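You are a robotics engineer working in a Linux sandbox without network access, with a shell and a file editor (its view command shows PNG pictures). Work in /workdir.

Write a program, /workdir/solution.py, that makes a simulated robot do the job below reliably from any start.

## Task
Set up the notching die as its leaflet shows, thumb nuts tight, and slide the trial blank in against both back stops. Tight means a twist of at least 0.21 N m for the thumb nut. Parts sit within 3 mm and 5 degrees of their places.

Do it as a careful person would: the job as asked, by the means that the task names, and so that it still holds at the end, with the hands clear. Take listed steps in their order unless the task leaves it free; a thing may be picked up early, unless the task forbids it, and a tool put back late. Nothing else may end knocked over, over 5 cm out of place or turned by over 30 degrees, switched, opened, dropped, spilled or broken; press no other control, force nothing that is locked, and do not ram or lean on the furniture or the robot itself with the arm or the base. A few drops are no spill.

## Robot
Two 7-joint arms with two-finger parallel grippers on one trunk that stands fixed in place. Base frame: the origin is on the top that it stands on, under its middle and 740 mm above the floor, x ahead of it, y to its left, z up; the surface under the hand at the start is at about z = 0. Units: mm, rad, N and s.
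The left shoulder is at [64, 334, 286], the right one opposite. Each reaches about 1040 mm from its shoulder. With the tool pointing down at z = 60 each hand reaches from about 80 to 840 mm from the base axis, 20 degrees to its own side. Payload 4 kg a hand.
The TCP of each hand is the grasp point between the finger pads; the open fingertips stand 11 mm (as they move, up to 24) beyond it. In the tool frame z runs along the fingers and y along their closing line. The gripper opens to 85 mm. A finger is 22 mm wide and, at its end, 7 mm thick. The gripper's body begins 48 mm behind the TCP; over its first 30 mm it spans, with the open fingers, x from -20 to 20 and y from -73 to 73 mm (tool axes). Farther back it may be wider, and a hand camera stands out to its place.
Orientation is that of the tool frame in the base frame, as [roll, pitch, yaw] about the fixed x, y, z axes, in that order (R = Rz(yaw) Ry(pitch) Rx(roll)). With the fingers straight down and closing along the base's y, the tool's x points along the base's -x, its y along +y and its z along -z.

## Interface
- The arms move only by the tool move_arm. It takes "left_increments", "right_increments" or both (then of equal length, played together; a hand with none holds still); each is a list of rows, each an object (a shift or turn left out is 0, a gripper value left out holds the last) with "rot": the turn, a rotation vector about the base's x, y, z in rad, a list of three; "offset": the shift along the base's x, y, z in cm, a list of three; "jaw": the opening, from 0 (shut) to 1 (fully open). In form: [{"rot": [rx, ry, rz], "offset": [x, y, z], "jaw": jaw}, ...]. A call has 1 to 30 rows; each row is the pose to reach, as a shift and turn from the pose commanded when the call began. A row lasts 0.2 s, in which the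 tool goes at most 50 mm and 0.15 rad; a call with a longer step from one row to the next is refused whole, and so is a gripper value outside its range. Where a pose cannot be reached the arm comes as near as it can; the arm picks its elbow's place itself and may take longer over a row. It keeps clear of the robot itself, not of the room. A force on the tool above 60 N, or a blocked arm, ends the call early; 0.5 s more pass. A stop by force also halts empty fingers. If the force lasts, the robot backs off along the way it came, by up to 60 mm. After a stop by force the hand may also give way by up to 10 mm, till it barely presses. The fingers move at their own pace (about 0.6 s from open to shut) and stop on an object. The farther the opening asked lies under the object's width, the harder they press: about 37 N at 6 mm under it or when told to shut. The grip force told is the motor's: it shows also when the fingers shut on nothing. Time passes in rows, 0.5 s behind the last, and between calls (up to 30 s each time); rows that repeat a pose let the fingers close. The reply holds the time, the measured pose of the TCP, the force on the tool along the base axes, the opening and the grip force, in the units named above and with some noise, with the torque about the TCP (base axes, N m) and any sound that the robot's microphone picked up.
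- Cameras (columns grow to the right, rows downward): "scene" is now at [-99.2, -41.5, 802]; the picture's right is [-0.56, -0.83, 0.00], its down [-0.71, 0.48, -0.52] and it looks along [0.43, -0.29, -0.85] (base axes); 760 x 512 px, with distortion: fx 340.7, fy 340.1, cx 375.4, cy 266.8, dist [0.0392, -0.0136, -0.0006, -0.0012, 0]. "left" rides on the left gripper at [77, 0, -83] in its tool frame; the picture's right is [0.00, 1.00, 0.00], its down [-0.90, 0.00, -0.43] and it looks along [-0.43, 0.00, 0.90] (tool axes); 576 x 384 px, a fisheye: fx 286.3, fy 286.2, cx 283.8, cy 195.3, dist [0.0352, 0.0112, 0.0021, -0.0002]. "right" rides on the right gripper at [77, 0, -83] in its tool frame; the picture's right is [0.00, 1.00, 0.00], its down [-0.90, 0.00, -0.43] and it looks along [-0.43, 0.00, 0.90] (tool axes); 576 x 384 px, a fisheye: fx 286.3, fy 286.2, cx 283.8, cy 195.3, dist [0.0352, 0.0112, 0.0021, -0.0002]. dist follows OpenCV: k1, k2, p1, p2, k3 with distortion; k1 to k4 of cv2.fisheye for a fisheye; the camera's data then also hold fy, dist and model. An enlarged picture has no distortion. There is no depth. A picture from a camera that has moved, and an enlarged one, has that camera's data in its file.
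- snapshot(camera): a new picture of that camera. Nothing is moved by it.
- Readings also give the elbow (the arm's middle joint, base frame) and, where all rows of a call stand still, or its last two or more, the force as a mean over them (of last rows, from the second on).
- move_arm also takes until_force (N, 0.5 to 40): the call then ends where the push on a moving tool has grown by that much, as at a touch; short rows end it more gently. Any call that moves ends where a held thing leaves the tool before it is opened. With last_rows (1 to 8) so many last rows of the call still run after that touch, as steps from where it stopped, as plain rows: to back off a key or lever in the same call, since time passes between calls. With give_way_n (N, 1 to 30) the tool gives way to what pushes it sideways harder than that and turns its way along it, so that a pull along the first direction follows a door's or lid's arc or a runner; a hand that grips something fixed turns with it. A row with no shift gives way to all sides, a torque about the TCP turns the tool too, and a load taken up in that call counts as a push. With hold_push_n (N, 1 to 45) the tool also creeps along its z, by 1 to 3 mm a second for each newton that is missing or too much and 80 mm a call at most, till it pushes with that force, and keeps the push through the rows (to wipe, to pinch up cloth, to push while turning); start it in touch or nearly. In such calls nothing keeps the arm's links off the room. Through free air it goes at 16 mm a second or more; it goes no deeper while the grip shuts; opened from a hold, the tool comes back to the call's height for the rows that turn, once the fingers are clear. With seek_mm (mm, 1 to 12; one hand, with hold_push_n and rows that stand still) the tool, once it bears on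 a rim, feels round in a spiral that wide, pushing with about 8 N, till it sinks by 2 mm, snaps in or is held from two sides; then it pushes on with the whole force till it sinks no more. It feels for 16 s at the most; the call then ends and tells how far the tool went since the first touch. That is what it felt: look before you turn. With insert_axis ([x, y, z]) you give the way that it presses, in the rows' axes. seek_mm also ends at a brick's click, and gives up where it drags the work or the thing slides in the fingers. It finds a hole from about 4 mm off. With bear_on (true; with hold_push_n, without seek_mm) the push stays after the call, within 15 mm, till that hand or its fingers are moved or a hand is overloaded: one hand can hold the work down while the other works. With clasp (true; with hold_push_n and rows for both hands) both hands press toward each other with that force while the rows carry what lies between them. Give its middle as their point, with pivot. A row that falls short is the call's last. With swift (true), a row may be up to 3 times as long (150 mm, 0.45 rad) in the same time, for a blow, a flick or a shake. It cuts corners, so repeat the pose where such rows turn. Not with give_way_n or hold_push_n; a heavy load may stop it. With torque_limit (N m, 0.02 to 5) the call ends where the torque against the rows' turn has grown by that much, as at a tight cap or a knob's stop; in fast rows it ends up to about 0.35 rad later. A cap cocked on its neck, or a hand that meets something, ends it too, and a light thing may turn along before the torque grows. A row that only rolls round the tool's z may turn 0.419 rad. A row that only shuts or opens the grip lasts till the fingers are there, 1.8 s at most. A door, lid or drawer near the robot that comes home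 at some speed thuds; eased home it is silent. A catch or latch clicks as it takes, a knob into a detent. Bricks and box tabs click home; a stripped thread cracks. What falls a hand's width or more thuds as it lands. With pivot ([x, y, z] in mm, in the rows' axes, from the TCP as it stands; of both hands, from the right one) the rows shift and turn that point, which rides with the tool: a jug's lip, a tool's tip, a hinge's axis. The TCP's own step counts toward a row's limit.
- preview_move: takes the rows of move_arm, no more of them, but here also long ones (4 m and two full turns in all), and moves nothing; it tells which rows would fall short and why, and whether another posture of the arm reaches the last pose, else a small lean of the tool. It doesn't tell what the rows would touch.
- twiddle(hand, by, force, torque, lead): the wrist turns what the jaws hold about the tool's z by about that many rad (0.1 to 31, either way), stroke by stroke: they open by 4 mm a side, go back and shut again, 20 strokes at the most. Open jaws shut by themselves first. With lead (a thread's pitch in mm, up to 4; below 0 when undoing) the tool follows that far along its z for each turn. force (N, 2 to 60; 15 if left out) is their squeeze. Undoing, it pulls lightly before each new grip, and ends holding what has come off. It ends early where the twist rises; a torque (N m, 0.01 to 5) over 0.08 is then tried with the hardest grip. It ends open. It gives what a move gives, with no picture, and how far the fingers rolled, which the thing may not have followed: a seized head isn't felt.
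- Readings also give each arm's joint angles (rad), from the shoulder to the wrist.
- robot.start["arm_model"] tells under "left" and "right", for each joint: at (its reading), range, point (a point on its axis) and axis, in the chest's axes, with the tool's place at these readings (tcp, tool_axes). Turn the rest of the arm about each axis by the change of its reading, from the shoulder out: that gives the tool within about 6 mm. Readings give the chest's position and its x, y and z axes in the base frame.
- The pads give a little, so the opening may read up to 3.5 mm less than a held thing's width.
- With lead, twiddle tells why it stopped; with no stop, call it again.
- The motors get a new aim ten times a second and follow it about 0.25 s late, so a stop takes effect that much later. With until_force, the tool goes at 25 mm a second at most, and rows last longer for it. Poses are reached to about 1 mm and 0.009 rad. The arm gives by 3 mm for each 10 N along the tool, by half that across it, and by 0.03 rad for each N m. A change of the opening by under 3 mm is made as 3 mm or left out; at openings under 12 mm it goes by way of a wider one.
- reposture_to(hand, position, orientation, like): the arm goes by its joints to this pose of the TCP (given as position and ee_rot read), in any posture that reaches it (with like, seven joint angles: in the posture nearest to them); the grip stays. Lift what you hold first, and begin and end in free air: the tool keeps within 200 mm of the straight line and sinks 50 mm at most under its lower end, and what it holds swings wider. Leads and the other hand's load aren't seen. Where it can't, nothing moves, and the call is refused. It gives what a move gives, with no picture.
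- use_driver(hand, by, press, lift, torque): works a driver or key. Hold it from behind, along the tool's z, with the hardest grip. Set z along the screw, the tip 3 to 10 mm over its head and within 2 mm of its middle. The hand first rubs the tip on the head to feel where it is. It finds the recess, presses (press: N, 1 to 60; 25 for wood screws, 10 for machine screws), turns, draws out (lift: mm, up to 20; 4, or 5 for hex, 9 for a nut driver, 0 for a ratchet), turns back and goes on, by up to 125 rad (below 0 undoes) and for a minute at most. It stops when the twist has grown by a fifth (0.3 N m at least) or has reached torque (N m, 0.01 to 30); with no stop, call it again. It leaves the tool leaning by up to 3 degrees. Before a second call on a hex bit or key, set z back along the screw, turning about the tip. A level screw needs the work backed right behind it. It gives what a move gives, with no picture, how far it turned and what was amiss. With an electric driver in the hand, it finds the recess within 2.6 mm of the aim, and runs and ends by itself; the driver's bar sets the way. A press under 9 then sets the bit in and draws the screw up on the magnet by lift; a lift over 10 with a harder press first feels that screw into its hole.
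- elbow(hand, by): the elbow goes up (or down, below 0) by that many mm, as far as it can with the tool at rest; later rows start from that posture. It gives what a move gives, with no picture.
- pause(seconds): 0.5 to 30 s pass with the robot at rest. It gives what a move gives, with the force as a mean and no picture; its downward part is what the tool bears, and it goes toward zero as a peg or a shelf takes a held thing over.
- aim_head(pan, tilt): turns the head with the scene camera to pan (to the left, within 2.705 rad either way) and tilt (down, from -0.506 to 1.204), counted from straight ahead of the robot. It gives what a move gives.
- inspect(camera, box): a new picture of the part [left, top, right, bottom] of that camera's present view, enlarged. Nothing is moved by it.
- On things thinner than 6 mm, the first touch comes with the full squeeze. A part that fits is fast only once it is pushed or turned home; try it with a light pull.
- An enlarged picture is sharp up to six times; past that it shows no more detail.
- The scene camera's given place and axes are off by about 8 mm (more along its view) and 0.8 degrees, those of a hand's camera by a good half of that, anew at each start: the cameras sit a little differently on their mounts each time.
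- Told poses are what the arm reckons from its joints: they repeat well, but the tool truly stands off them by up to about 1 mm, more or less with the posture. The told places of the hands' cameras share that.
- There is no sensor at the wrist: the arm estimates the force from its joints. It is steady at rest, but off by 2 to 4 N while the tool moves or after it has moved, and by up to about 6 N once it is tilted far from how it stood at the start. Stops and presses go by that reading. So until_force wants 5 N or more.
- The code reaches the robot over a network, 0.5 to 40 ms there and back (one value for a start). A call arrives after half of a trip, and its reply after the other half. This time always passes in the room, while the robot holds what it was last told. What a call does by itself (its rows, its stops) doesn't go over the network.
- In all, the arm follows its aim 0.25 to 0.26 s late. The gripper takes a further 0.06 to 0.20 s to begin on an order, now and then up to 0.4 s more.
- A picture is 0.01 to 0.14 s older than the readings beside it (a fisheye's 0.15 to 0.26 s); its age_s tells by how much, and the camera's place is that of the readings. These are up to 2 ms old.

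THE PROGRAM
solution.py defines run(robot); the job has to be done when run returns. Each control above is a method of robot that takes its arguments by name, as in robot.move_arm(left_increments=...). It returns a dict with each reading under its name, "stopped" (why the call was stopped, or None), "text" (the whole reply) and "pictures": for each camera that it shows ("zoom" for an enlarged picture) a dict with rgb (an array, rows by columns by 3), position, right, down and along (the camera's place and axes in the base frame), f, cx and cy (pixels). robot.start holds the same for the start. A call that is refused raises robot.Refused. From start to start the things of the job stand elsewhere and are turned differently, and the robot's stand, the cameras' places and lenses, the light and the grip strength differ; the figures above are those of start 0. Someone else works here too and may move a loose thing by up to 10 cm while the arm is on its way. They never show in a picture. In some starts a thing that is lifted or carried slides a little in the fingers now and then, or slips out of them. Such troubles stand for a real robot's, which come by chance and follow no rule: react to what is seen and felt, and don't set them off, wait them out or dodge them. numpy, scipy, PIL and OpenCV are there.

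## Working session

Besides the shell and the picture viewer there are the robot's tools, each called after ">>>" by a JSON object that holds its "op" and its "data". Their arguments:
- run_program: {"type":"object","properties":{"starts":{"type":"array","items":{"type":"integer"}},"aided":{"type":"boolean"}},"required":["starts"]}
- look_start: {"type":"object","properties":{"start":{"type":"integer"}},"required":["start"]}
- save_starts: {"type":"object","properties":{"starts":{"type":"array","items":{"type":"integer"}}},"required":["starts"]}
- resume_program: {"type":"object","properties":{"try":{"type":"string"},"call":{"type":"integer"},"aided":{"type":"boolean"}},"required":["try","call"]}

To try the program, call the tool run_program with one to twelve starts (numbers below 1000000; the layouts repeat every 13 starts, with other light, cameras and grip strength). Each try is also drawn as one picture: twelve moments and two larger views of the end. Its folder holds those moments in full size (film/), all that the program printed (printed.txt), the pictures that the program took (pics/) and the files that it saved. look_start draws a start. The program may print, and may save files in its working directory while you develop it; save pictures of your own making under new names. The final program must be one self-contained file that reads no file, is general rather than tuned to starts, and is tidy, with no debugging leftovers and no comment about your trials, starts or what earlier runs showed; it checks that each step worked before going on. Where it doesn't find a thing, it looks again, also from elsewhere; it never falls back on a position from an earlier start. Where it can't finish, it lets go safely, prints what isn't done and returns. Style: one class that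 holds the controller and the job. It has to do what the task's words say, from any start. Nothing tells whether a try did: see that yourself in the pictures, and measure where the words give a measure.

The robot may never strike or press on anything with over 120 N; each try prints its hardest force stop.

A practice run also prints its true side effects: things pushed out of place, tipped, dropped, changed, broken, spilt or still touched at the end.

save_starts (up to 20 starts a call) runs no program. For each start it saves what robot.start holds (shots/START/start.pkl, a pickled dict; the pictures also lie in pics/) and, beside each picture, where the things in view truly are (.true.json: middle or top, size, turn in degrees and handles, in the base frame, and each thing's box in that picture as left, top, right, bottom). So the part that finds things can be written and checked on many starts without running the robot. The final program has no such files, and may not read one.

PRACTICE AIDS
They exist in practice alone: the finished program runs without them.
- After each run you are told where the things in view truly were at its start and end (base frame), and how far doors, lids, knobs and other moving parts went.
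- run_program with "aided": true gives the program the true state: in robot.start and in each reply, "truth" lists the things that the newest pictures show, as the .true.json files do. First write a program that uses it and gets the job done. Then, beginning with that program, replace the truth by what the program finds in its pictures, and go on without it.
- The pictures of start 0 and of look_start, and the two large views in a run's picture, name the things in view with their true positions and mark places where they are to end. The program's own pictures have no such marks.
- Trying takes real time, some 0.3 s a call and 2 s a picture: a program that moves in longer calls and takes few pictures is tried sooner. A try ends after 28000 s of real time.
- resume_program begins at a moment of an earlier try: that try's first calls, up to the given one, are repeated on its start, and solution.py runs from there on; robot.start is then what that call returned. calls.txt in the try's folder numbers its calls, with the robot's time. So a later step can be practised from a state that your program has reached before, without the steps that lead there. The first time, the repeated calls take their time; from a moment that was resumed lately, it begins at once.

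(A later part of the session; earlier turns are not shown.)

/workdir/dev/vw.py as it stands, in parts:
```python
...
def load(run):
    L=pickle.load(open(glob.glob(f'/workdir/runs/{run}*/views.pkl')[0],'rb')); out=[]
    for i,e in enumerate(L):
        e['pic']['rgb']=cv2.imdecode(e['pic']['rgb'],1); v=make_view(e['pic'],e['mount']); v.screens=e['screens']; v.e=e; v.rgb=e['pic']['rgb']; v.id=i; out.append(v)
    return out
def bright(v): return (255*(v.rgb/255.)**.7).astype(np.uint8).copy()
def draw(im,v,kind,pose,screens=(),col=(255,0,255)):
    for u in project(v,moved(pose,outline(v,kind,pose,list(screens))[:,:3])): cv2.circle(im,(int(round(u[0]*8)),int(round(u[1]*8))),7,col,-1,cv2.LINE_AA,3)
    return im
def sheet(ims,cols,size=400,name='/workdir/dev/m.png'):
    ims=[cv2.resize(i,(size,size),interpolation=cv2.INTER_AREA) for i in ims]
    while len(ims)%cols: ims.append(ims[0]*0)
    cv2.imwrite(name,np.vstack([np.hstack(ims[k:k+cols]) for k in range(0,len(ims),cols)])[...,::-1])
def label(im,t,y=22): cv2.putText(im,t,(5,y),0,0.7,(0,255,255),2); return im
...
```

```bash
cd /workdir/dev; sed -n 1,330p p3_cls.py
```

```text
# ---------------------------------------------------------------------------- controller and job

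AIR = 16.0
TWIST = 0.35
PLACES = np.array([(-200, -330), (120, -330), (120, 0), (120, 330), (-200, 330), (-200, 0)])
MOUNT_ERROR = np.array([4, 4, 7, 0.007, 0.007, 0.007])


class DieSetter:
    """Finds the die and its parts and puts them together, with whichever arm suits each step.

    A step that did not work raises RuntimeError.
    """

    def __init__(self, robot):
        self.robot, self.readings = robot, dict(robot.start)
        chest, axes = np.array(self.readings["chest position"]), np.array(self.readings["chest axes"])
        self.shoulder = {}
        for hand in HANDS:
            foot, hinge = self.readings["arm_model"][hand]["point"][:2]
            self.shoulder[hand] = chest + np.array([foot[0], foot[1], hinge[2]]) @ axes
        self.mount = {}
        self.offset = {hand: np.zeros(3) for hand in HANDS}
        self.active = None
        self.die = None
        self.things = []
        self.mistakes = []
        self.eyes = []
        self.load = None
        self.mat = np.zeros(GRID.shape[:2], bool)
        self.stuff = np.zeros(GRID.shape[:2], bool)
        self.map_obstacles()

    # ------------------------------------------------------------------ readings and plain moves

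    def command(self, control, **arguments):
        """Calls one of the robot's controls; returns why it was stopped, or None."""
        try:
            reply = getattr(self.robot, control)(**arguments)
        except self.robot.Refused as refusal:
            raise RuntimeError(f"{control} was refused: {refusal}") from None
        self.readings.update(reply)
        return reply["stopped"]

    def tool(self, hand):
        spin = Rotation.from_euler("xyz", self.readings[f"{hand}_ee_rot"]).as_rotvec()
        return shift(*(self.readings[f"{hand}_position"] + self.offset[hand])) @ turn(spin)

    def joints(self, hand):
        return SIGNS[hand] * self.readings[f"{hand}_joint angles"]

    def opening(self, hand):
        return int(np.clip(round(self.readings[f"{hand}_opening"]), 0, OPEN))

    def rows(self, hand, poses, opening=None):
        start, rows = self.tool(hand), []
        for pose in poses:
            vector = difference(start, pose)
            rows.append({"offset": (vector[:3] / 10).tolist(), "rot": vector[3:].tolist()})
            if opening is not None:
                rows[-1]["jaw"] = float(opening / OPEN)
        return {f"{hand}_increments": rows}

    def follow(self, hand, poses, step=48.0, rest=0, opening=None, **options):
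        """Leads the tool through poses, at most step mm a row; returns why it was stopped."""
        poses = list(poses) + [poses[-1]] * rest
        while poses:
            path = [self.tool(hand)]
            for pose in poses:
                start, vector = path[-1], difference(path[-1], pose)
                length, angle = apart(start, pose)
                count = int(max(length / step, angle / 0.14)) + 1
                path += [advanced(start, vector * k / count) for k in range(1, count + 1)]
            stopped = self.command("move_arm", **self.rows(hand, path[1:22], opening), **options)
            if stopped:
                return stopped
            if apart(self.tool(hand), path[:22][-1])[0] > 25:
                return "the arm fell short"
            poses = path[22:]
        return None

    def move(self, hand, *poses, **options):
        """Like follow, for free air, where nothing may stop the tool."""
        stopped = self.follow(hand, poses, **options)
        length, angle = apart(self.tool(hand), poses[-1])
        if stopped or length > 4 or angle > 0.05:
            raise RuntimeError(f"the {hand} hand did not get through: {stopped or 'it fell short'}")

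    def reposture(self, hand, joints):
        tool = forward(self.shoulder[hand], joints)[2]
        angles = Rotation.from_matrix(tool[:3, :3]).as_euler("xyz")
        stopped = self.command("reposture_to", hand=hand, position=(tool[:3, 3] - self.offset[hand]).tolist(),
                               orientation=angles.tolist(), like=(SIGNS[hand] * joints).tolist())
        if stopped:
            raise RuntimeError(f"the {hand} arm did not get through: {stopped}")

    # ------------------------------------------------------------------ keeping clear

    def map_obstacles(self):
        """Turns the bench map into distances from low clutter, bulky things and the leaflets."""
        x, middle = GRID[..., 0], 330 if self.die is None else self.die[0, 3]
        unknown = ~broad(self.mat, 26) & ~footprint(self.bodies(), 12)
        leaflets = np.logical_or.accumulate(broad(unknown & (x > middle + 110), 56), axis=0)
        bulky = broad(unknown & (x > middle - 100), 56)
        self.barriers = [(distance_to(self.stuff) - CELL / 2, 18, 0), (distance_to(bulky), 110, 0),
                         (distance_to(leaflets) - 10, 275, 0.3)]
        fall = self.mat[:-5].mean(1) - self.mat[5:].mean(1)
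        self.wall = max(middle + 340, x[(fall * (x[5:, 0] > middle + 340)).argmax(), 0])

    def bodies(self, without=None):
        """The solid bodies of the die and of all known things that are not in a hand."""
        found = [] if self.die is None else placed(SHAPES["die"].bodies, self.die)
        for thing in self.things:
            if thing is not without and not (self.load and thing is self.load.thing):
                found += placed(SHAPES[thing.kind].bodies, thing.pose)
        return found

    def surroundings(self, hand, without=None, planning=True):
        """What an arm has to keep clear of. For planning, the other arm is taken as parked."""
        other = HANDS[hand == "left"]
        joints = self.parked(other) if planning else self.joints(other)
        tool = forward(self.shoulder[other], joints)[2]
        robot = TRUNK + links(self.shoulder[other], joints)
        robot.append((moved(tool, (20, 0, -110)), moved(tool, (0, 0, -50)), 85))
        return SimpleNamespace(bodies=self.bodies(without), robot=robot)

    def room(self, hand, joints, around, opening, load=None, floor=None):
        """The least gap that a posture leaves, less a reserve for the arm and for the robot itself.

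        load holds points of a carried thing in the tool frame; floor is the height to stay above.
        """
        tool = forward(self.shoulder[hand], joints)[2]
        column, upper, fore, wrist = links(self.shoulder[hand], joints)
        local = gripper(opening).points[::1 if floor is None else 3]
        local = local if load is None else np.vstack([local, load])
        arm = np.vstack([np.linspace(start, end, 8) for start, end, _ in (fore, wrist)])
        points = np.vstack([moved(tool, local), arm])
        radii = np.r_[np.zeros(len(local)), np.full(len(arm), fore[2])]
        gaps = np.r_[np.where(local[:, 2] < -30, points[:len(local), 2] - 3, 99), arm[:, 2]]
        if floor is not None:
            gaps = np.minimum(gaps, points[:, 2] - floor)
        gaps = np.minimum(gaps, self.wall - 10 - points[:, 0])
        for distance, height, lean in self.barriers:
            beside = distance[cells(points - lean * points[:, 2:] * X)]
            gaps = np.minimum(gaps, np.maximum(beside, points[:, 2] - height))
        low, high = points.min(0), points.max(0)
        for body in around.bodies:
            if np.linalg.norm(body.middle.clip(low, high) - body.middle) < body.reach + 75:
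                gaps = np.minimum(gaps, (points @ body.planes[:, :3].T + body.planes[:, 3]).max(1))
        gaps[len(local):] -= 10
        for start, end, radius in around.robot + [column]:
            gaps = np.minimum(gaps, segment_distance(points, start, end) - radius - 12)
        own = np.r_[:len(local), len(local) + 10:len(points)]
        gaps[own] = np.minimum(gaps[own], segment_distance(points[own], *upper[:2]) - upper[2] - 12)
        return (gaps - radii).min()

    def nearest(self, hand, tool, joints):
        """The posture for a tool pose that lies nearest to a given one, or None if it is far."""
        options = postures(self.shoulder[hand], tool)
        best = min(options, key=lambda q: np.linalg.norm(q - joints), default=None)
        return best if best is not None and abs(best - joints).max() < 1.2 else None

    def route(self, hand, goal, opening):
        """Postures that lead to a goal through free air when the joints go straight between them."""
        start, shoulder, around = self.joints(hand), self.shoulder[hand], self.surroundings(hand, planning=False)
        load = cargo(self.load.thing.kind, self.load.grip) if self.load and self.load.hand == hand else None

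        def room(joints):
            return self.room(hand, joints, around, opening, load, floor=30)

        ends = [(joints, room(joints)) for joints in (start, goal)]

        def free(joints):
            return room(joints) >= min(AIR, *(gap - 2 + 30 * np.linalg.norm(joints - q) for q, gap in ends))

        def passable(a, b):
            steps = np.linspace(a, b, int(np.linalg.norm((b - a) * (30, 30, 20, 25, 12, 15, 6))) + 3)[1:-1]
            return all(map(free, steps[np.argsort(np.arange(len(steps)) * 0.618 % 1)]))

        nodes, fresh, tried, random = [start, goal], [], {}, np.random.default_rng(0)
        for joints in (start, goal):
            tool = forward(shoulder, joints)[2]
            fresh += [self.nearest(hand, shift(z=rise) @ tool, joints) for rise in (60, 140, 250)]
            fresh += [np.r_[joints[0], 0.1, 0, 1.6, 0, 1.44, joints[6]], np.r_[joints[0], 0.1, 0, 1.6, joints[4:]]]
        for _ in range(6):
            nodes += [q for q in fresh if q is not None and (abs(q) < LIMITS - 0.07).all() and free(q)]
            lengths = np.linalg.norm((np.array(nodes)[:, None] - nodes) * (1.5, 2, 1, 1.5, 1, 1, 1), axis=2) + 0.2
            while True:
                for edge in (edge for edge, good in tried.items() if not good):
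                    lengths[edge] = lengths[edge[::-1]] = 0
                previous, chain = dijkstra(lengths, indices=1, return_predecessors=True)[1], [0]
                if previous[0] < 0:
                    break
                while chain[-1] != 1:
                    chain.append(previous[chain[-1]])
                for edge in zip(chain, chain[1:]):
                    if edge not in tried:
                        tried[edge] = passable(nodes[edge[0]], nodes[edge[1]])
                    if not tried[edge]:
                        break
                else:
                    return [nodes[k] for k in chain]
            fresh = [np.mean(random.choice(nodes, 2), axis=0) + random.normal(0, 0.3, 7) for _ in range(40)]
        raise RuntimeError(f"the {hand} arm finds no free way")

    def travel(self, hand, goal, opening=None):
        """Takes an arm to a posture through free air, once the other arm is out of the way."""
        if self.active != hand:
            self.active = hand
            self.park(HANDS[hand == "left"])
        self.go(hand, goal, opening)

    def go(self, hand, goal, opening=None):
        route = self.route(hand, goal, self.opening(hand))
        for start, end in zip(route, route[1:]):
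            for joints in np.linspace(start, end, int(abs(end - start)[:6].max() / 1.3) + 2)[1:]:
                self.reposture(hand, joints)
        self.move(hand, forward(self.shoulder[hand], goal)[2], rest=1, opening=opening)

    def parked(self, hand):
        """The posture of an arm that is turned aside, high above the bench."""
        side = np.sign(self.shoulder[hand][1])
        return np.array([1.65 * side, 0.08, 0, 1.64, 0, 1.42, self.joints(hand)[6].clip(-2.5, 2.5)])

    def park(self, hand):
        if abs(self.joints(hand) - self.parked(hand)).max() > 0.25:
            self.go(hand, self.parked(hand))

    # ------------------------------------------------------------------ looking

    def picture(self, camera, box):
        self.command("inspect", camera=camera, box=[int(edge) for edge in box])
        view = make_view(self.readings["pictures"]["zoom"], self.mount.get(camera, np.eye(4)))
        robot = TRUNK[:3] + [link for hand in HANDS for link in links(self.shoulder[hand], self.joints(hand))
                             [:2 if hand == camera else 4]]
        view.screens = [rod(start, end, radius + 8) for start, end, radius in robot]
        for hand in HANDS:
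            if hand == camera:
                tool = view.told @ inverse(CAMERA)
                self.offset[hand] = tool[:3, 3] - self.readings[f"{hand}_position"]
            view.screens += placed(gripper(self.opening(hand)).bodies, self.tool(hand))
        return view

    def look(self, hand, point, half):
        """An enlarged picture from a hand's camera of what lies within half mm of a point."""
        lens = self.robot.start["pictures"][hand]
        size = np.array(lens["rgb"].shape[1::-1])
        local = moved(inverse(self.tool(hand) @ CAMERA @ self.mount.get(hand, np.eye(4))), point)
        aside = np.hypot(*local[:2]) + 1e-6
        centre = (lens["cx"], lens["cy"]) + lens["f"] * np.arctan2(aside, local[2]) * local[:2] / aside
        reach = min(lens["f"] * np.arctan(half / np.linalg.norm(local)), size[1] / 2)
        centre = centre.clip(reach, size - reach)
        return self.picture(hand, np.r_[centre - reach, centre + reach])

    def look_from_afar(self, hands, point, distance, half, earlier=()):
        """Takes a hand to where it has a clear view of a point, unlike the earlier views, and looks."""
        options = []
        for hand, yaw, tilt in product(hands, YAWS, (0, 0.3, -0.3, 0.6)):
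            upright = turn(Z, yaw) @ turn(Y, tilt) @ DOWN
            sight = moved(upright @ CAMERA @ turn(X, 0.2), (0, 0, distance))
            tool = shift(*(point - sight)) @ upright
            for joints in postures(self.shoulder[hand], tool, [0])[:1]:
                alike = [apart(eye, tool @ CAMERA) for eye in earlier]
                cost = (0.3 * np.linalg.norm(joints - self.joints(hand)) + strain(joints) + abs(tilt)
                        + 2 * (hand != self.active)
                        + sum(4 * np.exp(-(length / 400) ** 2 - (angle / 1.1) ** 2) for length, angle in alike))
                options.append((cost, hand, joints, moved(tool, CAMERA[:3, 3])))
        ring = point + np.c_[circle(0, 0, half / 2, 8), np.zeros(8)]
        robot = [rod(start, end, radius) for hand in HANDS for start, end, radius in
                 links(self.shoulder[hand], self.joints(hand))[:1]] + [rod(*part) for part in TRUNK[:3]]
        options.sort(key=lambda option: option[0] + 3 * hidden(ring, option[3], robot, 0).mean())
        for _, hand, joints, _ in options:
            if self.room(hand, joints, self.surroundings(hand), int(OPEN), floor=30) > AIR:
                self.travel(hand, joints, OPEN)
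                return self.look(hand, point, half)
        raise RuntimeError("no hand can get a view of the place")

    def find_die(self):
        """Finds the die with the head's camera and makes sure of it with a hand's."""
        height, width = self.robot.start["pictures"]["scene"]["rgb"].shape[:2]
        for pan in (None, 0.0, -0.8, 0.8):
            if pan is not None:
                for hand in HANDS:
                    self.park(hand)
                self.command("aim_head", pan=pan, tilt=1.0)
                self.command("pause", seconds=0.5)
            view = self.picture("scene", (0, 0, width, height))
            shown = ~silhouette(view, view.screens, 0)
            for pose in patches(view, "die", colours(view, shown), shown, 0.28)[:2]:
                hand = min(HANDS, key=lambda hand: np.linalg.norm(self.shoulder[hand] - pose[:3, 3]))
                if self.calibrate(hand, pose):
                    return
        raise RuntimeError("the die was not found")

    def calibrate(self, hand, rough):
        """Measures the die and how a hand's camera is mounted, from three sides."""
        earlier, views, poses = [], [], []
        for side in (0, 1, -1, 0, 1, -1):
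            distance, half = (310, 240) if side else (420, 330)
            view = self.look_from_afar([hand], moved(rough, (0, 95 * side, SHOE_TOP)), distance, half, earlier)
            earlier.append(view.eye)
            shown = ~silhouette(view, view.screens, 4)
            found = patches(view, "die", colours(view, shown), shown, 0.45)
            if not found and not views:
                return False
            if found:
                pose, share = align([view], "die", found[0], (5, 5, 3, 0.01, 0.01, 0.04))
                rough = pose if share > 0.7 or not views else rough
                if share > 0.7:
                    views.append(view)
                    poses.append(pose)
            if len(views) == 3:
                break
        if len(views) < 3:
            return False
        points = SHAPES["die"].edges[::5, :3]

        def misfit(values):
            mount, die = nudge(values[:6]), shift(*values[6:8]) @ turn(Z, values[8])
            errors = [project(view, moved(view.eye @ inverse(view.told @ mount) @ die, points))
                      - project(view, moved(pose, points)) for view, pose in zip(views, poses)]
            return np.r_[np.ravel(errors) * 3 / np.sqrt(len(points)), values[:6] / MOUNT_ERROR]

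        fit = least_squares(misfit, np.r_[np.zeros(6), rough[:2, 3], heading(rough[:3, 0])], x_scale="jac")
        self.mount[hand] = nudge(fit.x[:6])
        self.die = shift(*fit.x[6:8]) @ turn(Z, fit.x[8])
        self.last_fit = fit
        for view in views:
```

```bash
cd /workdir/dev; sed -n 331,640p p3_cls.py; cat dbg.py x2.py x1.py vw.py build.py truth.py
```

```text
            view.eye = view.told @ self.mount[hand]
            self.take_in(view)
        return True

    def take_in(self, view):
        """Brings the list of loose things and the bench map up to date with a picture."""
        fixed = placed(SHAPES["die"].bodies, self.die)
        for thing in self.things:
            if not thing.loose:
                fixed += placed(SHAPES[thing.kind].bodies, thing.pose)
        shown = ~silhouette(view, view.screens, 4) & ~silhouette(view, fixed, 2)
        if shown.mean() < 0.05:
            return
        layers = colours(view, shown)
        seen = overhead(view, shown, 0) > 0.99
        green = seen & (overhead(view, layers["mat"], 0) > 0.5)
        mat = broad(green, 10)
        for thing in [thing for thing in self.things if thing.loose and thing.kind != "stand"]:
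            form = SHAPES[thing.kind]
            if mat[cells(moved(thing.pose, 0.4 * form.middle + 0.6 * form.edges[:, :3]))].mean() > 0.85:
                self.forget(thing)
        for kind, pose, match in sightings(view, layers, shown, fixed):
            self.note(kind, pose, match, apart(view.eye, pose)[0])
        explained = overhead(view, silhouette(view, self.bodies(), 5), 0) > 0
        self.mat |= mat
        self.stuff |= broad(seen & ~green & ~explained, 6)
        self.stuff &= ~self.mat & ~footprint(self.bodies(), 4)
        self.map_obstacles()

    def forget(self, thing):
        self.things = [other for other in self.things if other is not thing]

    def note(self, kind, pose, match, distance):
        """Lists a sighted thing, unless something at its place was seen better before."""
        doubt = distance / match ** 2
        if abs(pose[1, 3] - self.die[1, 3]) > 620:
            return
        rivals = [thing for thing in self.things if thing.loose and overlap(thing.kind, thing.pose, kind, pose)]
        if any(overlap(*mistake, kind, pose) for mistake in self.mistakes if distance > 300):
            return
        for thing in rivals:
            unmoved = np.linalg.norm(centre(thing.kind, thing.pose) - centre(kind, pose)) < 12
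            if thing.doubt < doubt and (unmoved or thing.kind != kind):
                return
        same = next((thing for thing in rivals if thing.kind == kind), None)
        for thing in rivals:
            if thing is not same:
                self.forget(thing)
        if same is None:
            self.things.append(SimpleNamespace(kind=kind, pose=pose, doubt=doubt, match=match, loose=True, failed=[]))
        else:
            same.pose, same.doubt, same.match = pose, doubt, match

    def survey(self, places, distance, until=None):
        """Looks at places on the bench from new sides, stopping once a kind of thing is seen."""
        for x, y in places:
            view = self.look_from_afar(list(self.mount), np.array([x, y, 0]), distance, 300, self.eyes if until else ())
            self.eyes.append(view.eye)
            self.take_in(view)
            if self.loose(until):
                return

    def loose(self, kind):
        """The loose things of a kind, the surest first."""
        return sorted((thing for thing in self.things if thing.loose and thing.kind == kind),
                      key=lambda thing: -thing.match)

    # ------------------------------------------------------------------ planning

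    def way(self, hand, stations, around):
        """Cost and first posture of a short way through stations (tool pose, opening, load), or None."""
        for joints in postures(self.shoulder[hand], stations[-1][0])[:3]:
            least, effort = np.inf, strain(joints)
            for tool, opening, load in reversed(stations):
                joints = self.nearest(hand, tool, joints)
                least = -1 if joints is None else min(least, self.room(hand, joints, around, opening, load))
                if least < 0.8:
                    break
            else:
                return SimpleNamespace(cost=(effort + strain(joints)) / 3 + 2 * max(0, 1 - least / 9), joints=joints)
        return None

    def plan_put(self, hand, kind, grip, width, seats, around):
        """The best way to set a held thing on one of the seats, or None."""
        best = None
        for (index, seat), yaw in product(enumerate(seats), ALIKE[kind]):
            seat = seat @ turn(Z, yaw)
            tool = seating(kind, seat, grip, width)
            if tool[2, 3] - (seat @ grip)[2, 3] > (7 if kind == "stop" else 1.5) or tool[2, 2] > -0.5:
                continue
            rise = FREE_ABOVE[kind] + 6 - seat[2, 3] if seat[2, 3] > 20 else 20
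            opening = int(width + 8)
            stations = [(shift(z=rise + 45) @ tool, opening, cargo(kind, grip)),
                        (shift(z=rise) @ tool, opening, None), (shift(z=rise / 2) @ tool, opening, None),
                        (tool, opening, None)]
            way = self.way(hand, stations, around)
            if way:
                way.cost += np.arccos(-tool[2, 2].clip(-1, 1)) ** 2 + 0.1 * abs(way.joints[6])
                if best is None or way.cost < best.cost:
                    best = SimpleNamespace(**vars(way), index=index, seat=seat, rise=rise)
        return best

    def plan_pick(self, thing, seats, hands=HANDS):
        """The best way to take a thing so that it can be set on one of the seats, or None."""
        best, kind = None, thing.kind
        rise = 20 if thing.pose[2, 3] < 20 else max(20, STUD_TOP + 6 - thing.pose[2, 3])
        around = {hand: self.surroundings(hand, thing) for hand in hands}
        puts = {}
        for (cost, grip, width), hand in product(grasps(kind, thing.pose), hands):
            tool = thing.pose @ grip
            cost += 1.2 * (hand != self.active) + 1.2 * (hand not in self.mount)
            cost += 3 * sum(sum(np.divide(apart(tool, failed), (15, 0.3))) < 1 for failed in thing.failed)
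            if best and cost >= best.cost:
                continue
            lifted = shift(z=rise) @ tool
            hover, load = lifted @ shift(z=-85), cargo(kind, grip)
            ways = []
            for extra, opening in ((0, int(width + 18)), (0.7, int(width + 8))):
                stations = [(hover, opening, load), (lifted @ shift(z=-40), opening, load),
                            (lifted @ shift(z=-15), opening, load), (lifted, opening, load),
                            (tool, opening, None)]
                way = self.way(hand, stations, around[hand])
                if way:
                    ways.append((cost + extra + way.cost, opening, way.joints))
            if not ways:
                continue
            cost, opening, joints = min(ways, key=lambda way: way[0])
            if best and cost >= best.cost:
                continue
            key = hand, *(grip[2].round(2) if kind in ROUND else grip.round(2).flat)
            if key not in puts:
                puts[key] = self.plan_put(hand, kind, grip, width, seats, around[hand])
            if puts[key]:
                cost += puts[key].cost + 0.08 * abs(joints - self.joints(hand)).max()
                if best is None or cost < best.cost:
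                    best = SimpleNamespace(cost=cost, thing=thing, hand=hand, joints=joints, grip=grip,
                                           width=width, opening=opening, rise=rise)
        return best

    # ------------------------------------------------------------------ taking and setting down

    def set_jaws(self, hand, opening):
        self.follow(hand, [self.tool(hand)], opening=opening)

    def holding(self):
        hand, width = self.load.hand, self.load.width
        return -4.5 < self.readings[f"{hand}_opening"] - width < 2.5 and self.readings[f"{hand}_grasp_force"] > 10

    def pick(self, plan):
        """Takes a thing as planned. Returns False, with nothing touched, if it lies otherwise."""
        thing, hand, kind = plan.thing, plan.hand, plan.thing.kind
        if hand not in self.mount:
            self.mount[hand] = np.eye(4)
            if np.linalg.norm(self.shoulder[hand][:2] - self.die[:2, 3]) < 650:
                self.calibrate(hand, self.die)
            return False
        self.travel(hand, plan.joints, plan.opening)
        planned, half = thing.pose, SHAPES[kind].size.max() / 2
        views = [self.look(hand, centre(kind, thing.pose), half + 85)]
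        self.take_in(views[0])
        if not any(thing is other for other in self.things):
            return False
        upright = kind in ROUND and thing.pose[2, 2] > 0.7
        spread = (2, 2, 2.5 if kind == "stop" else 0.5, 0, 0, 0 if upright else 3 / half)
        for near in (False, True):
            if near:
                self.move(hand, shift(z=plan.rise) @ thing.pose @ plan.grip @ shift(z=-20), rest=2)
                views.append(self.look(hand, centre(kind, thing.pose), half + 20))
            pose, share = align(views, kind, thing.pose, spread, self.bodies(thing))
            if share < 0.55:
                self.move(hand, forward(self.shoulder[hand], plan.joints)[2])
                self.mistakes.append((kind, thing.pose))
                self.forget(thing)
                return False
            thing.pose = pose
            length, angle = misplaced(kind, pose, planned)
            if not near and (length > 3 or angle > 0.06):
                return False
        tool, hover = thing.pose @ plan.grip, forward(self.shoulder[hand], plan.joints)[2]
        lifted = shift(z=plan.rise) @ tool
        thing.failed.append(tool)
        self.move(hand, lifted)
        stopped = self.follow(hand, [tool], step=3.5, rest=1, until_force=9)
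        self.load = SimpleNamespace(thing=thing, hand=hand, width=plan.width, grip=plan.grip)
        if not stopped or apart(self.tool(hand), tool)[0] < 1.5:
            self.set_jaws(hand, 0)
        if not self.holding():
            self.load = None
            self.set_jaws(hand, plan.opening)
            self.move(hand, lifted, hover)
            raise RuntimeError(f"the {kind} was not gripped")
        self.load.grip = inverse(thing.pose) @ self.tool(hand)
        stopped = self.follow(hand, [lifted], step=5, until_force=25)
        if stopped and self.holding():
            self.follow(hand, [tool], step=5, until_force=12)
            self.let_go(plan.rise + 40)
            raise RuntimeError(f"the {kind} is caught under something")
        self.move(hand, hover, step=25)
        self.mat |= footprint(placed(SHAPES[kind].bodies, thing.pose), 0) & ~self.stuff
        return True

    def let_go(self, rise):
        """Opens the fingers, notes where that leaves the load, and lifts the hand away."""
        load, self.load = self.load, None
        load.thing.pose = self.tool(load.hand) @ inverse(load.grip)
        self.set_jaws(load.hand, min(load.width + 9, OPEN))
        self.move(load.hand, shift(z=rise) @ self.tool(load.hand), step=15, rest=2)

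    def see_load(self, view):
        """Measures how the load sits between the fingers."""
        load = self.load
        tool = self.tool(load.hand)
        pads = tool @ shift(z=fingertip(load.width) - 6)
        for scale in (1, 4):
            spread = (1.5 * scale, 0.5, 1.5 * scale, 0.008, 0.03 * scale, 0.008)
            pose, share = align([view], load.thing.kind, tool @ inverse(load.grip), spread, frame=pads)
            if share > 0.55:
                load.grip = inverse(pose) @ tool
                return pose
        raise RuntimeError(f"the {load.thing.kind} is not seen in the fingers")

    def line_up(self, seat, heights):
        """Holds the load over a seat on the die, measuring both in one picture; returns the seat as seen."""
        load, kind = self.load, self.load.thing.kind
        local = inverse(self.die) @ seat
        for number, rise in enumerate(heights + 3 * heights[-1:]):
            self.move(load.hand, shift(z=rise) @ seat @ load.grip, step=20, rest=2)
            view = self.look(load.hand, moved(seat, (0, 0, rise - 10)), max(SHAPES[kind].size[0] / 2 + 25, 75))
            held = self.see_load(view)
            screens = self.bodies()[len(SHAPES["die"].bodies):] + placed(SHAPES[kind].bodies, held)
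            die, share = align([view], "die", self.die, (1, 1, 0.7, 0, 0, 0.004), screens)
            seat = (die if share > 0.6 else self.die) @ local
            length, angle = misplaced(kind, held, shift(0, 0, held[2, 3] - seat[2, 3]) @ seat)
            if number >= len(heights) - 1 and length < 0.6 and angle < 0.02:
                break
        return seat

    def put(self, seats):
        """Sets the load on one of the seats and checks it there; returns that seat's number."""
        load, kind, hand = self.load, self.load.thing.kind, self.load.hand
        plan = self.plan_put(hand, kind, load.grip, load.width, seats, self.surroundings(hand))
        if plan is None:
            raise RuntimeError(f"the {kind} cannot be set down as it is held")
        self.travel(hand, plan.joints)
        heights = [plan.rise + 35, plan.rise]
        for attempt in range(3):
            seat = self.line_up(plan.seat, heights[attempt > 0:])
            tool = seating(kind, seat, load.grip, load.width)
            self.follow(hand, [shift(z=-0.8) @ tool], step=2.5, rest=1, until_force=10 + 3 * attempt)
            if attempt and self.tool(hand)[2, 3] > tool[2, 3] + 2.5:
                self.follow(hand, [self.tool(hand)], rest=2, hold_push_n=12, seek_mm=3, insert_axis=[0, 0, -1])
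            if self.holding() and self.tool(hand)[2, 3] < tool[2, 3] + 2.5:
                break
            self.move(hand, shift(z=tool[2, 3] + plan.rise - self.tool(hand)[2, 3]) @ self.tool(hand), step=6)
        else:
            raise RuntimeError(f"the {kind} does not go onto its seat")
        self.let_go(plan.rise + 25)
        self.check_seat(load.thing, hand, seat)
        return plan.index

    def check_seat(self, thing, hand, seat):
        """Makes sure from a picture that a thing sits on its seat."""
        kind, half = thing.kind, SHAPES[thing.kind].size.max() / 2
        view = self.look(hand, centre(kind, seat), half + 30)
        spread = (1, 1, 1.5, 0.015, 0.015, 0 if kind in ROUND else 1.5 / half)
        thing.pose, share = align([view], kind, seat, spread, self.bodies(thing))
        length, angle = misplaced(kind, thing.pose, seat)
        if share < 0.5 or length > 2.2 or angle > 0.05:
            raise RuntimeError(f"the {kind} does not sit on its seat")
        thing.loose = False

    def tighten(self, nut):
        """Turns a thumb nut down until its twist rises, and checks that it has come down."""
        hand, width = self.active, SHAPES["nut"].size[1]
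        around = self.surroundings(hand, nut)
        for _ in range(3):
            spot = shift(*nut.pose[:2, 3], max(nut.pose[2, 3], STRIPPER_TOP + 3) + 3 + fingertip(width))
            tool = spot @ turn(Z, heading(spot[:3, 3] - self.shoulder[hand])) @ DOWN
            way = self.way(hand, [(shift(z=60) @ tool, 44, None), (tool, 44, None)], around)
            if way is None:
                raise RuntimeError("the nut cannot be reached from above")
            self.travel(hand, way.joints, 44)
            nut.pose = align([self.look(hand, centre("nut", nut.pose), 50)], "nut", nut.pose,
                             (1, 1, 0.5, 0, 0, 0), around.bodies)[0]
            tool[:2, 3] = nut.pose[:2, 3]
            self.move(hand, shift(z=25) @ tool)
            self.follow(hand, [tool], step=4, until_force=10)
            tight = False
            for _ in range(6):
                stopped = self.command("twiddle", hand=hand, by=31, force=15, torque=TWIST, lead=1.25)
                tight = "twist" in (stopped or "")
                if stopped:
                    break
            self.move(hand, shift(z=60) @ self.tool(hand), step=15, rest=2)
            view = self.look(hand, centre("nut", nut.pose), 50)
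            down = shift(*nut.pose[:2, 3], STRIPPER_TOP + 2)
            nut.pose, share = align([view], "nut", down, (0.4, 0.4, 3, 0, 0, 0), around.bodies)
            if tight and share > 0.5 and nut.pose[2, 3] < STRIPPER_TOP + 2.5:
                return
        raise RuntimeError("the nut does not come tight")
import pickle, time, traceback
LOG=[]
class Tap:
    def __init__(s,robot): s._r=robot; s.start=robot.start; s.Refused=robot.Refused; s.n=0
    def __getattr__(s,name):
        def call(**kw):
            s.n+=1
            try: r=getattr(s._r,name)(**kw)
            except s.Refused as e:
                trace('REFUSED',name,e); raise
            h=kw.get('hand') or ('left' if 'left_increments' in kw else 'right')
            if name in('move_arm','reposture_to','twiddle'):
                trace(f"#{s.n} t={r['clock']} {name} {h[0]} n={len(kw.get(h+'_increments',[]))} p={r[h+'_position']} F={r[h+'_contact_force']} o={r[h+'_opening']} q={np.round(r[h+'_joint angles'],2).tolist()}",r['stopped'] or '',r.get('sound',''),r.get('heard',''))
            else: trace(f"#{s.n} {name}")
            return r
        return call
TR=open('trace.txt','w')
def trace(*a): print(*a,file=TR,flush=True)
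def say(*a): print(*a); trace(*a)
def fmt(p): return f"{np.round(p[:3,3],1).tolist()} yaw {np.degrees(heading(p[:3,0])):.1f} tilt {np.degrees(np.arccos(min(1,p[2,2]))):.1f}"
_pic=DieSetter.picture
def picture(self,camera,box):
    v=_pic(self,camera,box); v.id=len(LOG); z=dict(self.readings['pictures']['zoom']); z['rgb']=cv2.imencode('.png',z['rgb'],[cv2.IMWRITE_PNG_COMPRESSION,1])[1]
    LOG.append(dict(pic=z,camera=camera,mount=self.mount.get(camera,np.eye(4)),screens=v.screens,tool=self.tool(camera) if camera in HANDS else None,die=self.die,call=self.robot.n,truth=self.readings.get('truth'),
        things=[(t.kind,t.pose.copy()) for t in self.things],load=self.load and (self.load.thing.kind,self.load.grip.copy())))
    trace('  view',v.id,camera,'eye',v.eye[:3,3].round())
    return v
DieSetter.picture=picture
_align=align
def align(views,kind,pose,spread,screens=(),frame=None):
    p,s=_align(views,kind,pose,spread,screens,frame)
    for v in views: LOG[v.id].setdefault('fits',[]).append(dict(kind=kind,start=pose,pose=p,share=s,spread=spread,frame=frame,views=[w.id for w in views],screens=list(screens)))
    return p,s
def finish(): pickle.dump(LOG,open('views.pkl','wb'))
def run(robot):
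    d=DieSetter(Tap(robot))
    try:
        d.find_die()
        say('die',fmt(d.die),'mount',np.round(d.last_fit.x[:6]*[1,1,1,1e3,1e3,1e3],1))
        d.survey(d.die[:2,3]+PLACES,460)
        for kind,seats in STEPS.items():
            seats=[d.die@s for s in seats]; fails=0
            while seats and fails<4:
                t=time.time(); plans=[p for p in (d.plan_pick(th,seats) for th in d.loose(kind)[:len(seats)]) if p]
                if not plans: say('no plan',kind); break
                p=min(plans,key=lambda p:p.cost); trace('plan',kind,p.hand,round(p.cost,2),fmt(p.thing.pose),'took',round(time.time()-t,1))
                try:
                    if d.pick(p):
                        i=d.put(seats); seats.pop(i); say(kind,'set',fmt(inverse(d.die)@p.thing.pose),d.readings['clock'])
                        if kind=='nut': d.tighten(p.thing); say('tight',fmt(inverse(d.die)@p.thing.pose))
                except RuntimeError as e:
                    say('FAIL',e); fails+=1
                    if d.load: raise
    except Exception: say(traceback.format_exc())
    finish()
def run(robot):
    d=DieSetter(Tap(robot))
    try:
        d.find_die(); h=d.active
        say('die',fmt(d.die),'mount',np.round(d.last_fit.x[:6]*[1,1,1,1e3,1e3,1e3],1),'rms',np.sqrt(np.mean(d.last_fit.fun**2)).round(2))
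        for x,y in ((130,-330),(450,-330),(450,0),(450,330),(130,330),(130,0)):
            d.look_from_afar([h],np.array([x,d.die[1,3]+y,0]),460,300)
        say('clock',d.readings['clock'])
    except Exception: say(traceback.format_exc())
    finish()
import sys,pickle,time,glob; sys.path.insert(0,'/workdir/dev')
from sol import *
def load(run):
    L=pickle.load(open(glob.glob(f'/workdir/runs/{run}*/views.pkl')[0],'rb')); out=[]
    for i,e in enumerate(L):
        e['pic']['rgb']=cv2.imdecode(e['pic']['rgb'],1); v=make_view(e['pic'],e['mount']); v.screens=e['screens']; v.e=e; v.rgb=e['pic']['rgb']; v.id=i; out.append(v)
    return out
def bright(v): return (255*(v.rgb/255.)**.7).astype(np.uint8).copy()
def draw(im,v,kind,pose,screens=(),col=(255,0,255)):
    for u in project(v,moved(pose,outline(v,kind,pose,list(screens))[:,:3])): cv2.circle(im,(int(round(u[0]*8)),int(round(u[1]*8))),7,col,-1,cv2.LINE_AA,3)
    return im
def sheet(ims,cols,size=400,name='/workdir/dev/m.png'):
    ims=[cv2.resize(i,(size,size),interpolation=cv2.INTER_AREA) for i in ims]
    while len(ims)%cols: ims.append(ims[0]*0)
    cv2.imwrite(name,np.vstack([np.hstack(ims[k:k+cols]) for k in range(0,len(ims),cols)])[...,::-1])
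def label(im,t,y=22): cv2.putText(im,t,(5,y),0,0.7,(0,255,255),2); return im
def fmt(p): return f"{np.round(p[:3,3],1).tolist()} yaw {np.degrees(heading(p[:3,0])):.1f} tilt {np.degrees(np.arccos(min(1,p[2,2]))):.1f}"
"""python3 dev/build.py [extra.py ...]  -> solution.py (final parts + extras)"""
import sys,glob
parts=sorted(glob.glob('/workdir/dev/p[0-9]*.py'))
src=''.join(open(p).read() for p in parts)
open('/workdir/dev/sol.py','w').write(src)
for e in sys.argv[1:]: src+='\n\n'+open('/workdir/dev/'+e).read()
open('/workdir/solution.py','w').write(src)
print(len(src.splitlines()),'lines')
import json,numpy as np
NAMES={'die insert':'insert','back stop':'stop','side gauge':'gauge','stripper bar':'stripper','thumb nut':'nut','trial blank':'blank'}
def layout(n):
    out={}
    for s in range(n%13,33,13):
        for c in ['scene','left','right']:
            for t in json.load(open(f'/workdir/shots/{s}/pics/000_{c}.true.json'))['things']:
                if not any(o['name']==t['name'] and np.linalg.norm(np.subtract(o['centre'],t['centre']))<4 for o in out.values()): out[len(out)]=t
    return list(out.values())
```

```bash
cd /workdir/runs/010_start1; ls; cat printed.txt; grep -n "plan\|set\|FAIL" trace.txt | head -60
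```

```text
calls.txt
film
film.png
pics
printed.txt
solution.py
trace.txt
views.pkl
die [331.0, 170.7, 0.0] yaw 0.2 tilt 0.0 mount [-1.7  1.3  1.1 -2.8  0.3  4.1]
insert set [-57.1, -93.8, 49.1] yaw -89.8 tilt 0.2 146.4
insert set [-57.8, 94.6, 48.9] yaw 89.6 tilt 0.1 182.8
insert set [56.6, -93.8, 49.5] yaw -90.3 tilt 0.2 216.6
no plan insert
stop set [66.2, -40.0, 50.0] yaw 90.0 tilt 0.4 255.8
stop set [66.5, 40.0, 50.3] yaw 30.0 tilt 0.4 287.5
gauge set [-1.1, -106.5, 62.5] yaw 0.1 tilt 0.3 324.0
gauge set [-0.7, 106.3, 62.4] yaw 179.8 tilt 1.2 355.2
stripper set [-0.4, -97.0, 70.6] yaw -179.8 tilt 0.3 390.9
stripper set [-1.0, 95.9, 70.7] yaw -0.4 tilt 0.7 421.4
nut set [-1.1, -106.1, 88.7] yaw 30.0 tilt 0.1 446.8
tight [-0.1, -106.6, 83.1] yaw -0.2 tilt 0.0
nut set [-0.8, 106.4, 88.5] yaw 60.0 tilt 0.2 663.5
tight [0.4, 106.1, 79.5] yaw -0.2 tilt 0.0
44:plan insert left 1.49 [442.0, -165.3, 0.0] yaw 43.1 tilt 0.0 took 12.4
54:plan insert left 2.46 [159.0, 205.5, 0.0] yaw -98.4 tilt 0.0 took 8.0
83:insert set [-57.1, -93.8, 49.1] yaw -89.8 tilt 0.2 146.4
84:plan insert left 2.91 [430.2, 5.2, 0.0] yaw 39.4 tilt 0.0 took 5.7
114:insert set [-57.8, 94.6, 48.9] yaw 89.6 tilt 0.1 182.8
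115:plan insert left 3.43 [292.1, 549.4, 0.0] yaw 16.8 tilt 0.0 took 2.2
143:insert set [56.6, -93.8, 49.5] yaw -90.3 tilt 0.2 216.6
144:no plan insert
145:plan stop left 1.63 [175.0, -42.2, 0.0] yaw 0.0 tilt 0.0 took 12.8
172:stop set [66.2, -40.0, 50.0] yaw 90.0 tilt 0.4 255.8
173:plan stop left 1.68 [150.2, -210.4, 0.0] yaw 0.0 tilt 0.0 took 4.8
202:stop set [66.5, 40.0, 50.3] yaw 30.0 tilt 0.4 287.5
203:plan gauge left 0.33 [565.1, 535.9, 0.0] yaw 77.3 tilt 0.0 took 1.2
231:gauge set [-1.1, -106.5, 62.5] yaw 0.1 tilt 0.3 324.0
232:plan gauge left 0.37 [88.7, -141.4, 0.0] yaw 164.7 tilt 0.0 took 0.4
262:gauge set [-0.7, 106.3, 62.4] yaw 179.8 tilt 1.2 355.2
263:plan stripper left 1.21 [422.1, 421.7, 0.0] yaw -57.9 tilt 0.0 took 4.1
289:stripper set [-0.4, -97.0, 70.6] yaw -179.8 tilt 0.3 390.9
290:plan stripper left 2.51 [181.6, 56.4, 0.0] yaw -64.6 tilt 0.0 took 2.4
316:stripper set [-1.0, 95.9, 70.7] yaw -0.4 tilt 0.7 421.4
317:plan nut left 0.08 [329.1, -44.5, 0.0] yaw 0.0 tilt 0.0 took 2.2
343:nut set [-1.1, -106.1, 88.7] yaw 30.0 tilt 0.1 446.8
357:plan nut left 0.17 [276.0, -70.7, 0.0] yaw 0.0 tilt 0.0 took 2.1
386:nut set [-0.8, 106.4, 88.5] yaw 60.0 tilt 0.2 663.5
```

```bash
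cd /workdir/runs/010_start1; sed -n 36,56p trace.txt | cut -c1-220; cd /workdir/dev; cat > t10.py <<'E'
from vw import *
V=load('010_start1')
ims=[]
for v in V[1:14]:
    im=bright(v)
    for k,p in v.e['things']: 
        try: draw(im,v,k,p)
        except Exception as e: pass
    ims.append(label(im,str(v.id)))
sheet(ims[:12],4,480)
for v in V[9:16]:
    print(v.id,[(k,np.round(p[:2,3]).tolist()) for k,p in v.e['things'] if k=='insert'])
E
python3 t10.py
```

```text
#27 t=71.1 move_arm l n=2 p=[148.4, 469.9, 363.1] F=[0.1, 0.7, 0.4] o=85.1 q=[-0.98, -0.36, 0.02, 1.96, 0.01, 1.55, 2.05]   
#28 inspect
  view 8 left eye [188. 406. 445.]
#29 t=77.7 reposture_to l n=0 p=[214.8, 308.0, 363.1] F=[-1.1, 0.0, -0.5] o=85.1 q=[0.17, -0.39, 0.02, 1.96, 0.01, 1.56, 2.21]   
#30 t=81.3 reposture_to l n=0 p=[101.0, 186.8, 363.7] F=[0.2, -1.1, -0.5] o=85.1 q=[1.28, -0.4, -0.0, 1.97, 0.0, 1.57, 2.38]   
#31 t=82.2 move_arm l n=2 p=[101.0, 187.8, 363.8] F=[-0.1, -1.0, -0.1] o=85.1 q=[1.28, -0.41, 0.0, 1.98, 0.0, 1.57, 2.39]   
#32 inspect
  view 9 left eye [ 35. 225. 446.]
plan insert left 1.49 [442.0, -165.3, 0.0] yaw 43.1 tilt 0.0 took 12.4
#33 t=100.7 reposture_to l n=0 p=[248.6, -37.5, 331.5] F=[-0.9, -1.9, -1.0] o=85.1 q=[1.13, 0.25, 0.04, 1.49, -0.01, 1.4, 1.95]   
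#34 t=103.1 reposture_to l n=0 p=[442.0, -165.9, 130.5] F=[-0.3, -0.3, 0.9] o=85.1 q=[0.92, 0.9, 0.03, 1.01, -0.03, 1.23, 1.49]   
#35 t=104.0 move_arm l n=2 p=[441.4, -166.1, 131.0] F=[-0.5, 0.1, 0.4] o=48.5 q=[0.93, 0.9, 0.03, 1.02, -0.02, 1.22, 1.48]   
#36 inspect
  view 10 left eye [ 388. -218.  213.]
#37 t=106.2 move_arm l n=4 p=[441.8, -167.4, 64.7] F=[-0.1, -1.3, 0.4] o=48.5 q=[0.92, 0.98, 0.02, 1.07, -0.02, 1.09, 1.48]   
#38 inspect
  view 11 left eye [ 389. -220.  147.]
#39 t=107.3 move_arm l n=2 p=[442.4, -165.4, 131.2] F=[-0.3, -1.1, -1.1] o=48.5 q=[0.91, 0.9, 0.0, 1.01, -0.01, 1.23, 1.49]   
plan insert left 2.46 [159.0, 205.5, 0.0] yaw -98.4 tilt 0.0 took 8.0
#40 t=119.8 reposture_to l n=0 p=[151.9, 158.7, 123.3] F=[0.2, -1.1, -0.4] o=48.5 q=[1.33, 0.42, -0.02, 2.22, 0.21, 0.98, 0.21]   
#41 t=120.7 move_arm l n=2 p=[151.8, 158.9, 122.2] F=[0.1, -1.0, -0.5] o=48.5 q=[1.33, 0.42, -0.02, 2.22, 0.21, 0.98, 0.21]   
9 [('insert', [430.0, 5.0]), ('insert', [442.0, -165.0]), ('insert', [159.0, 206.0]), ('insert', [292.0, 549.0])]
10 [('insert', [430.0, 5.0]), ('insert', [442.0, -165.0]), ('insert', [159.0, 206.0]), ('insert', [292.0, 549.0])]
11 [('insert', [430.0, 5.0]), ('insert', [442.0, -166.0]), ('insert', [159.0, 206.0]), ('insert', [292.0, 549.0])]
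12 [('insert', [430.0, 5.0]), ('insert', [159.0, 206.0]), ('insert', [292.0, 549.0])]
13 [('insert', [430.0, 5.0]), ('insert', [159.0, 208.0]), ('insert', [292.0, 549.0])]
14 [('insert', [430.0, 5.0]), ('insert', [159.0, 208.0]), ('insert', [292.0, 549.0])]
15 [('insert', [430.0, 5.0]), ('insert', [159.0, 208.0]), ('insert', [292.0, 549.0])]
```

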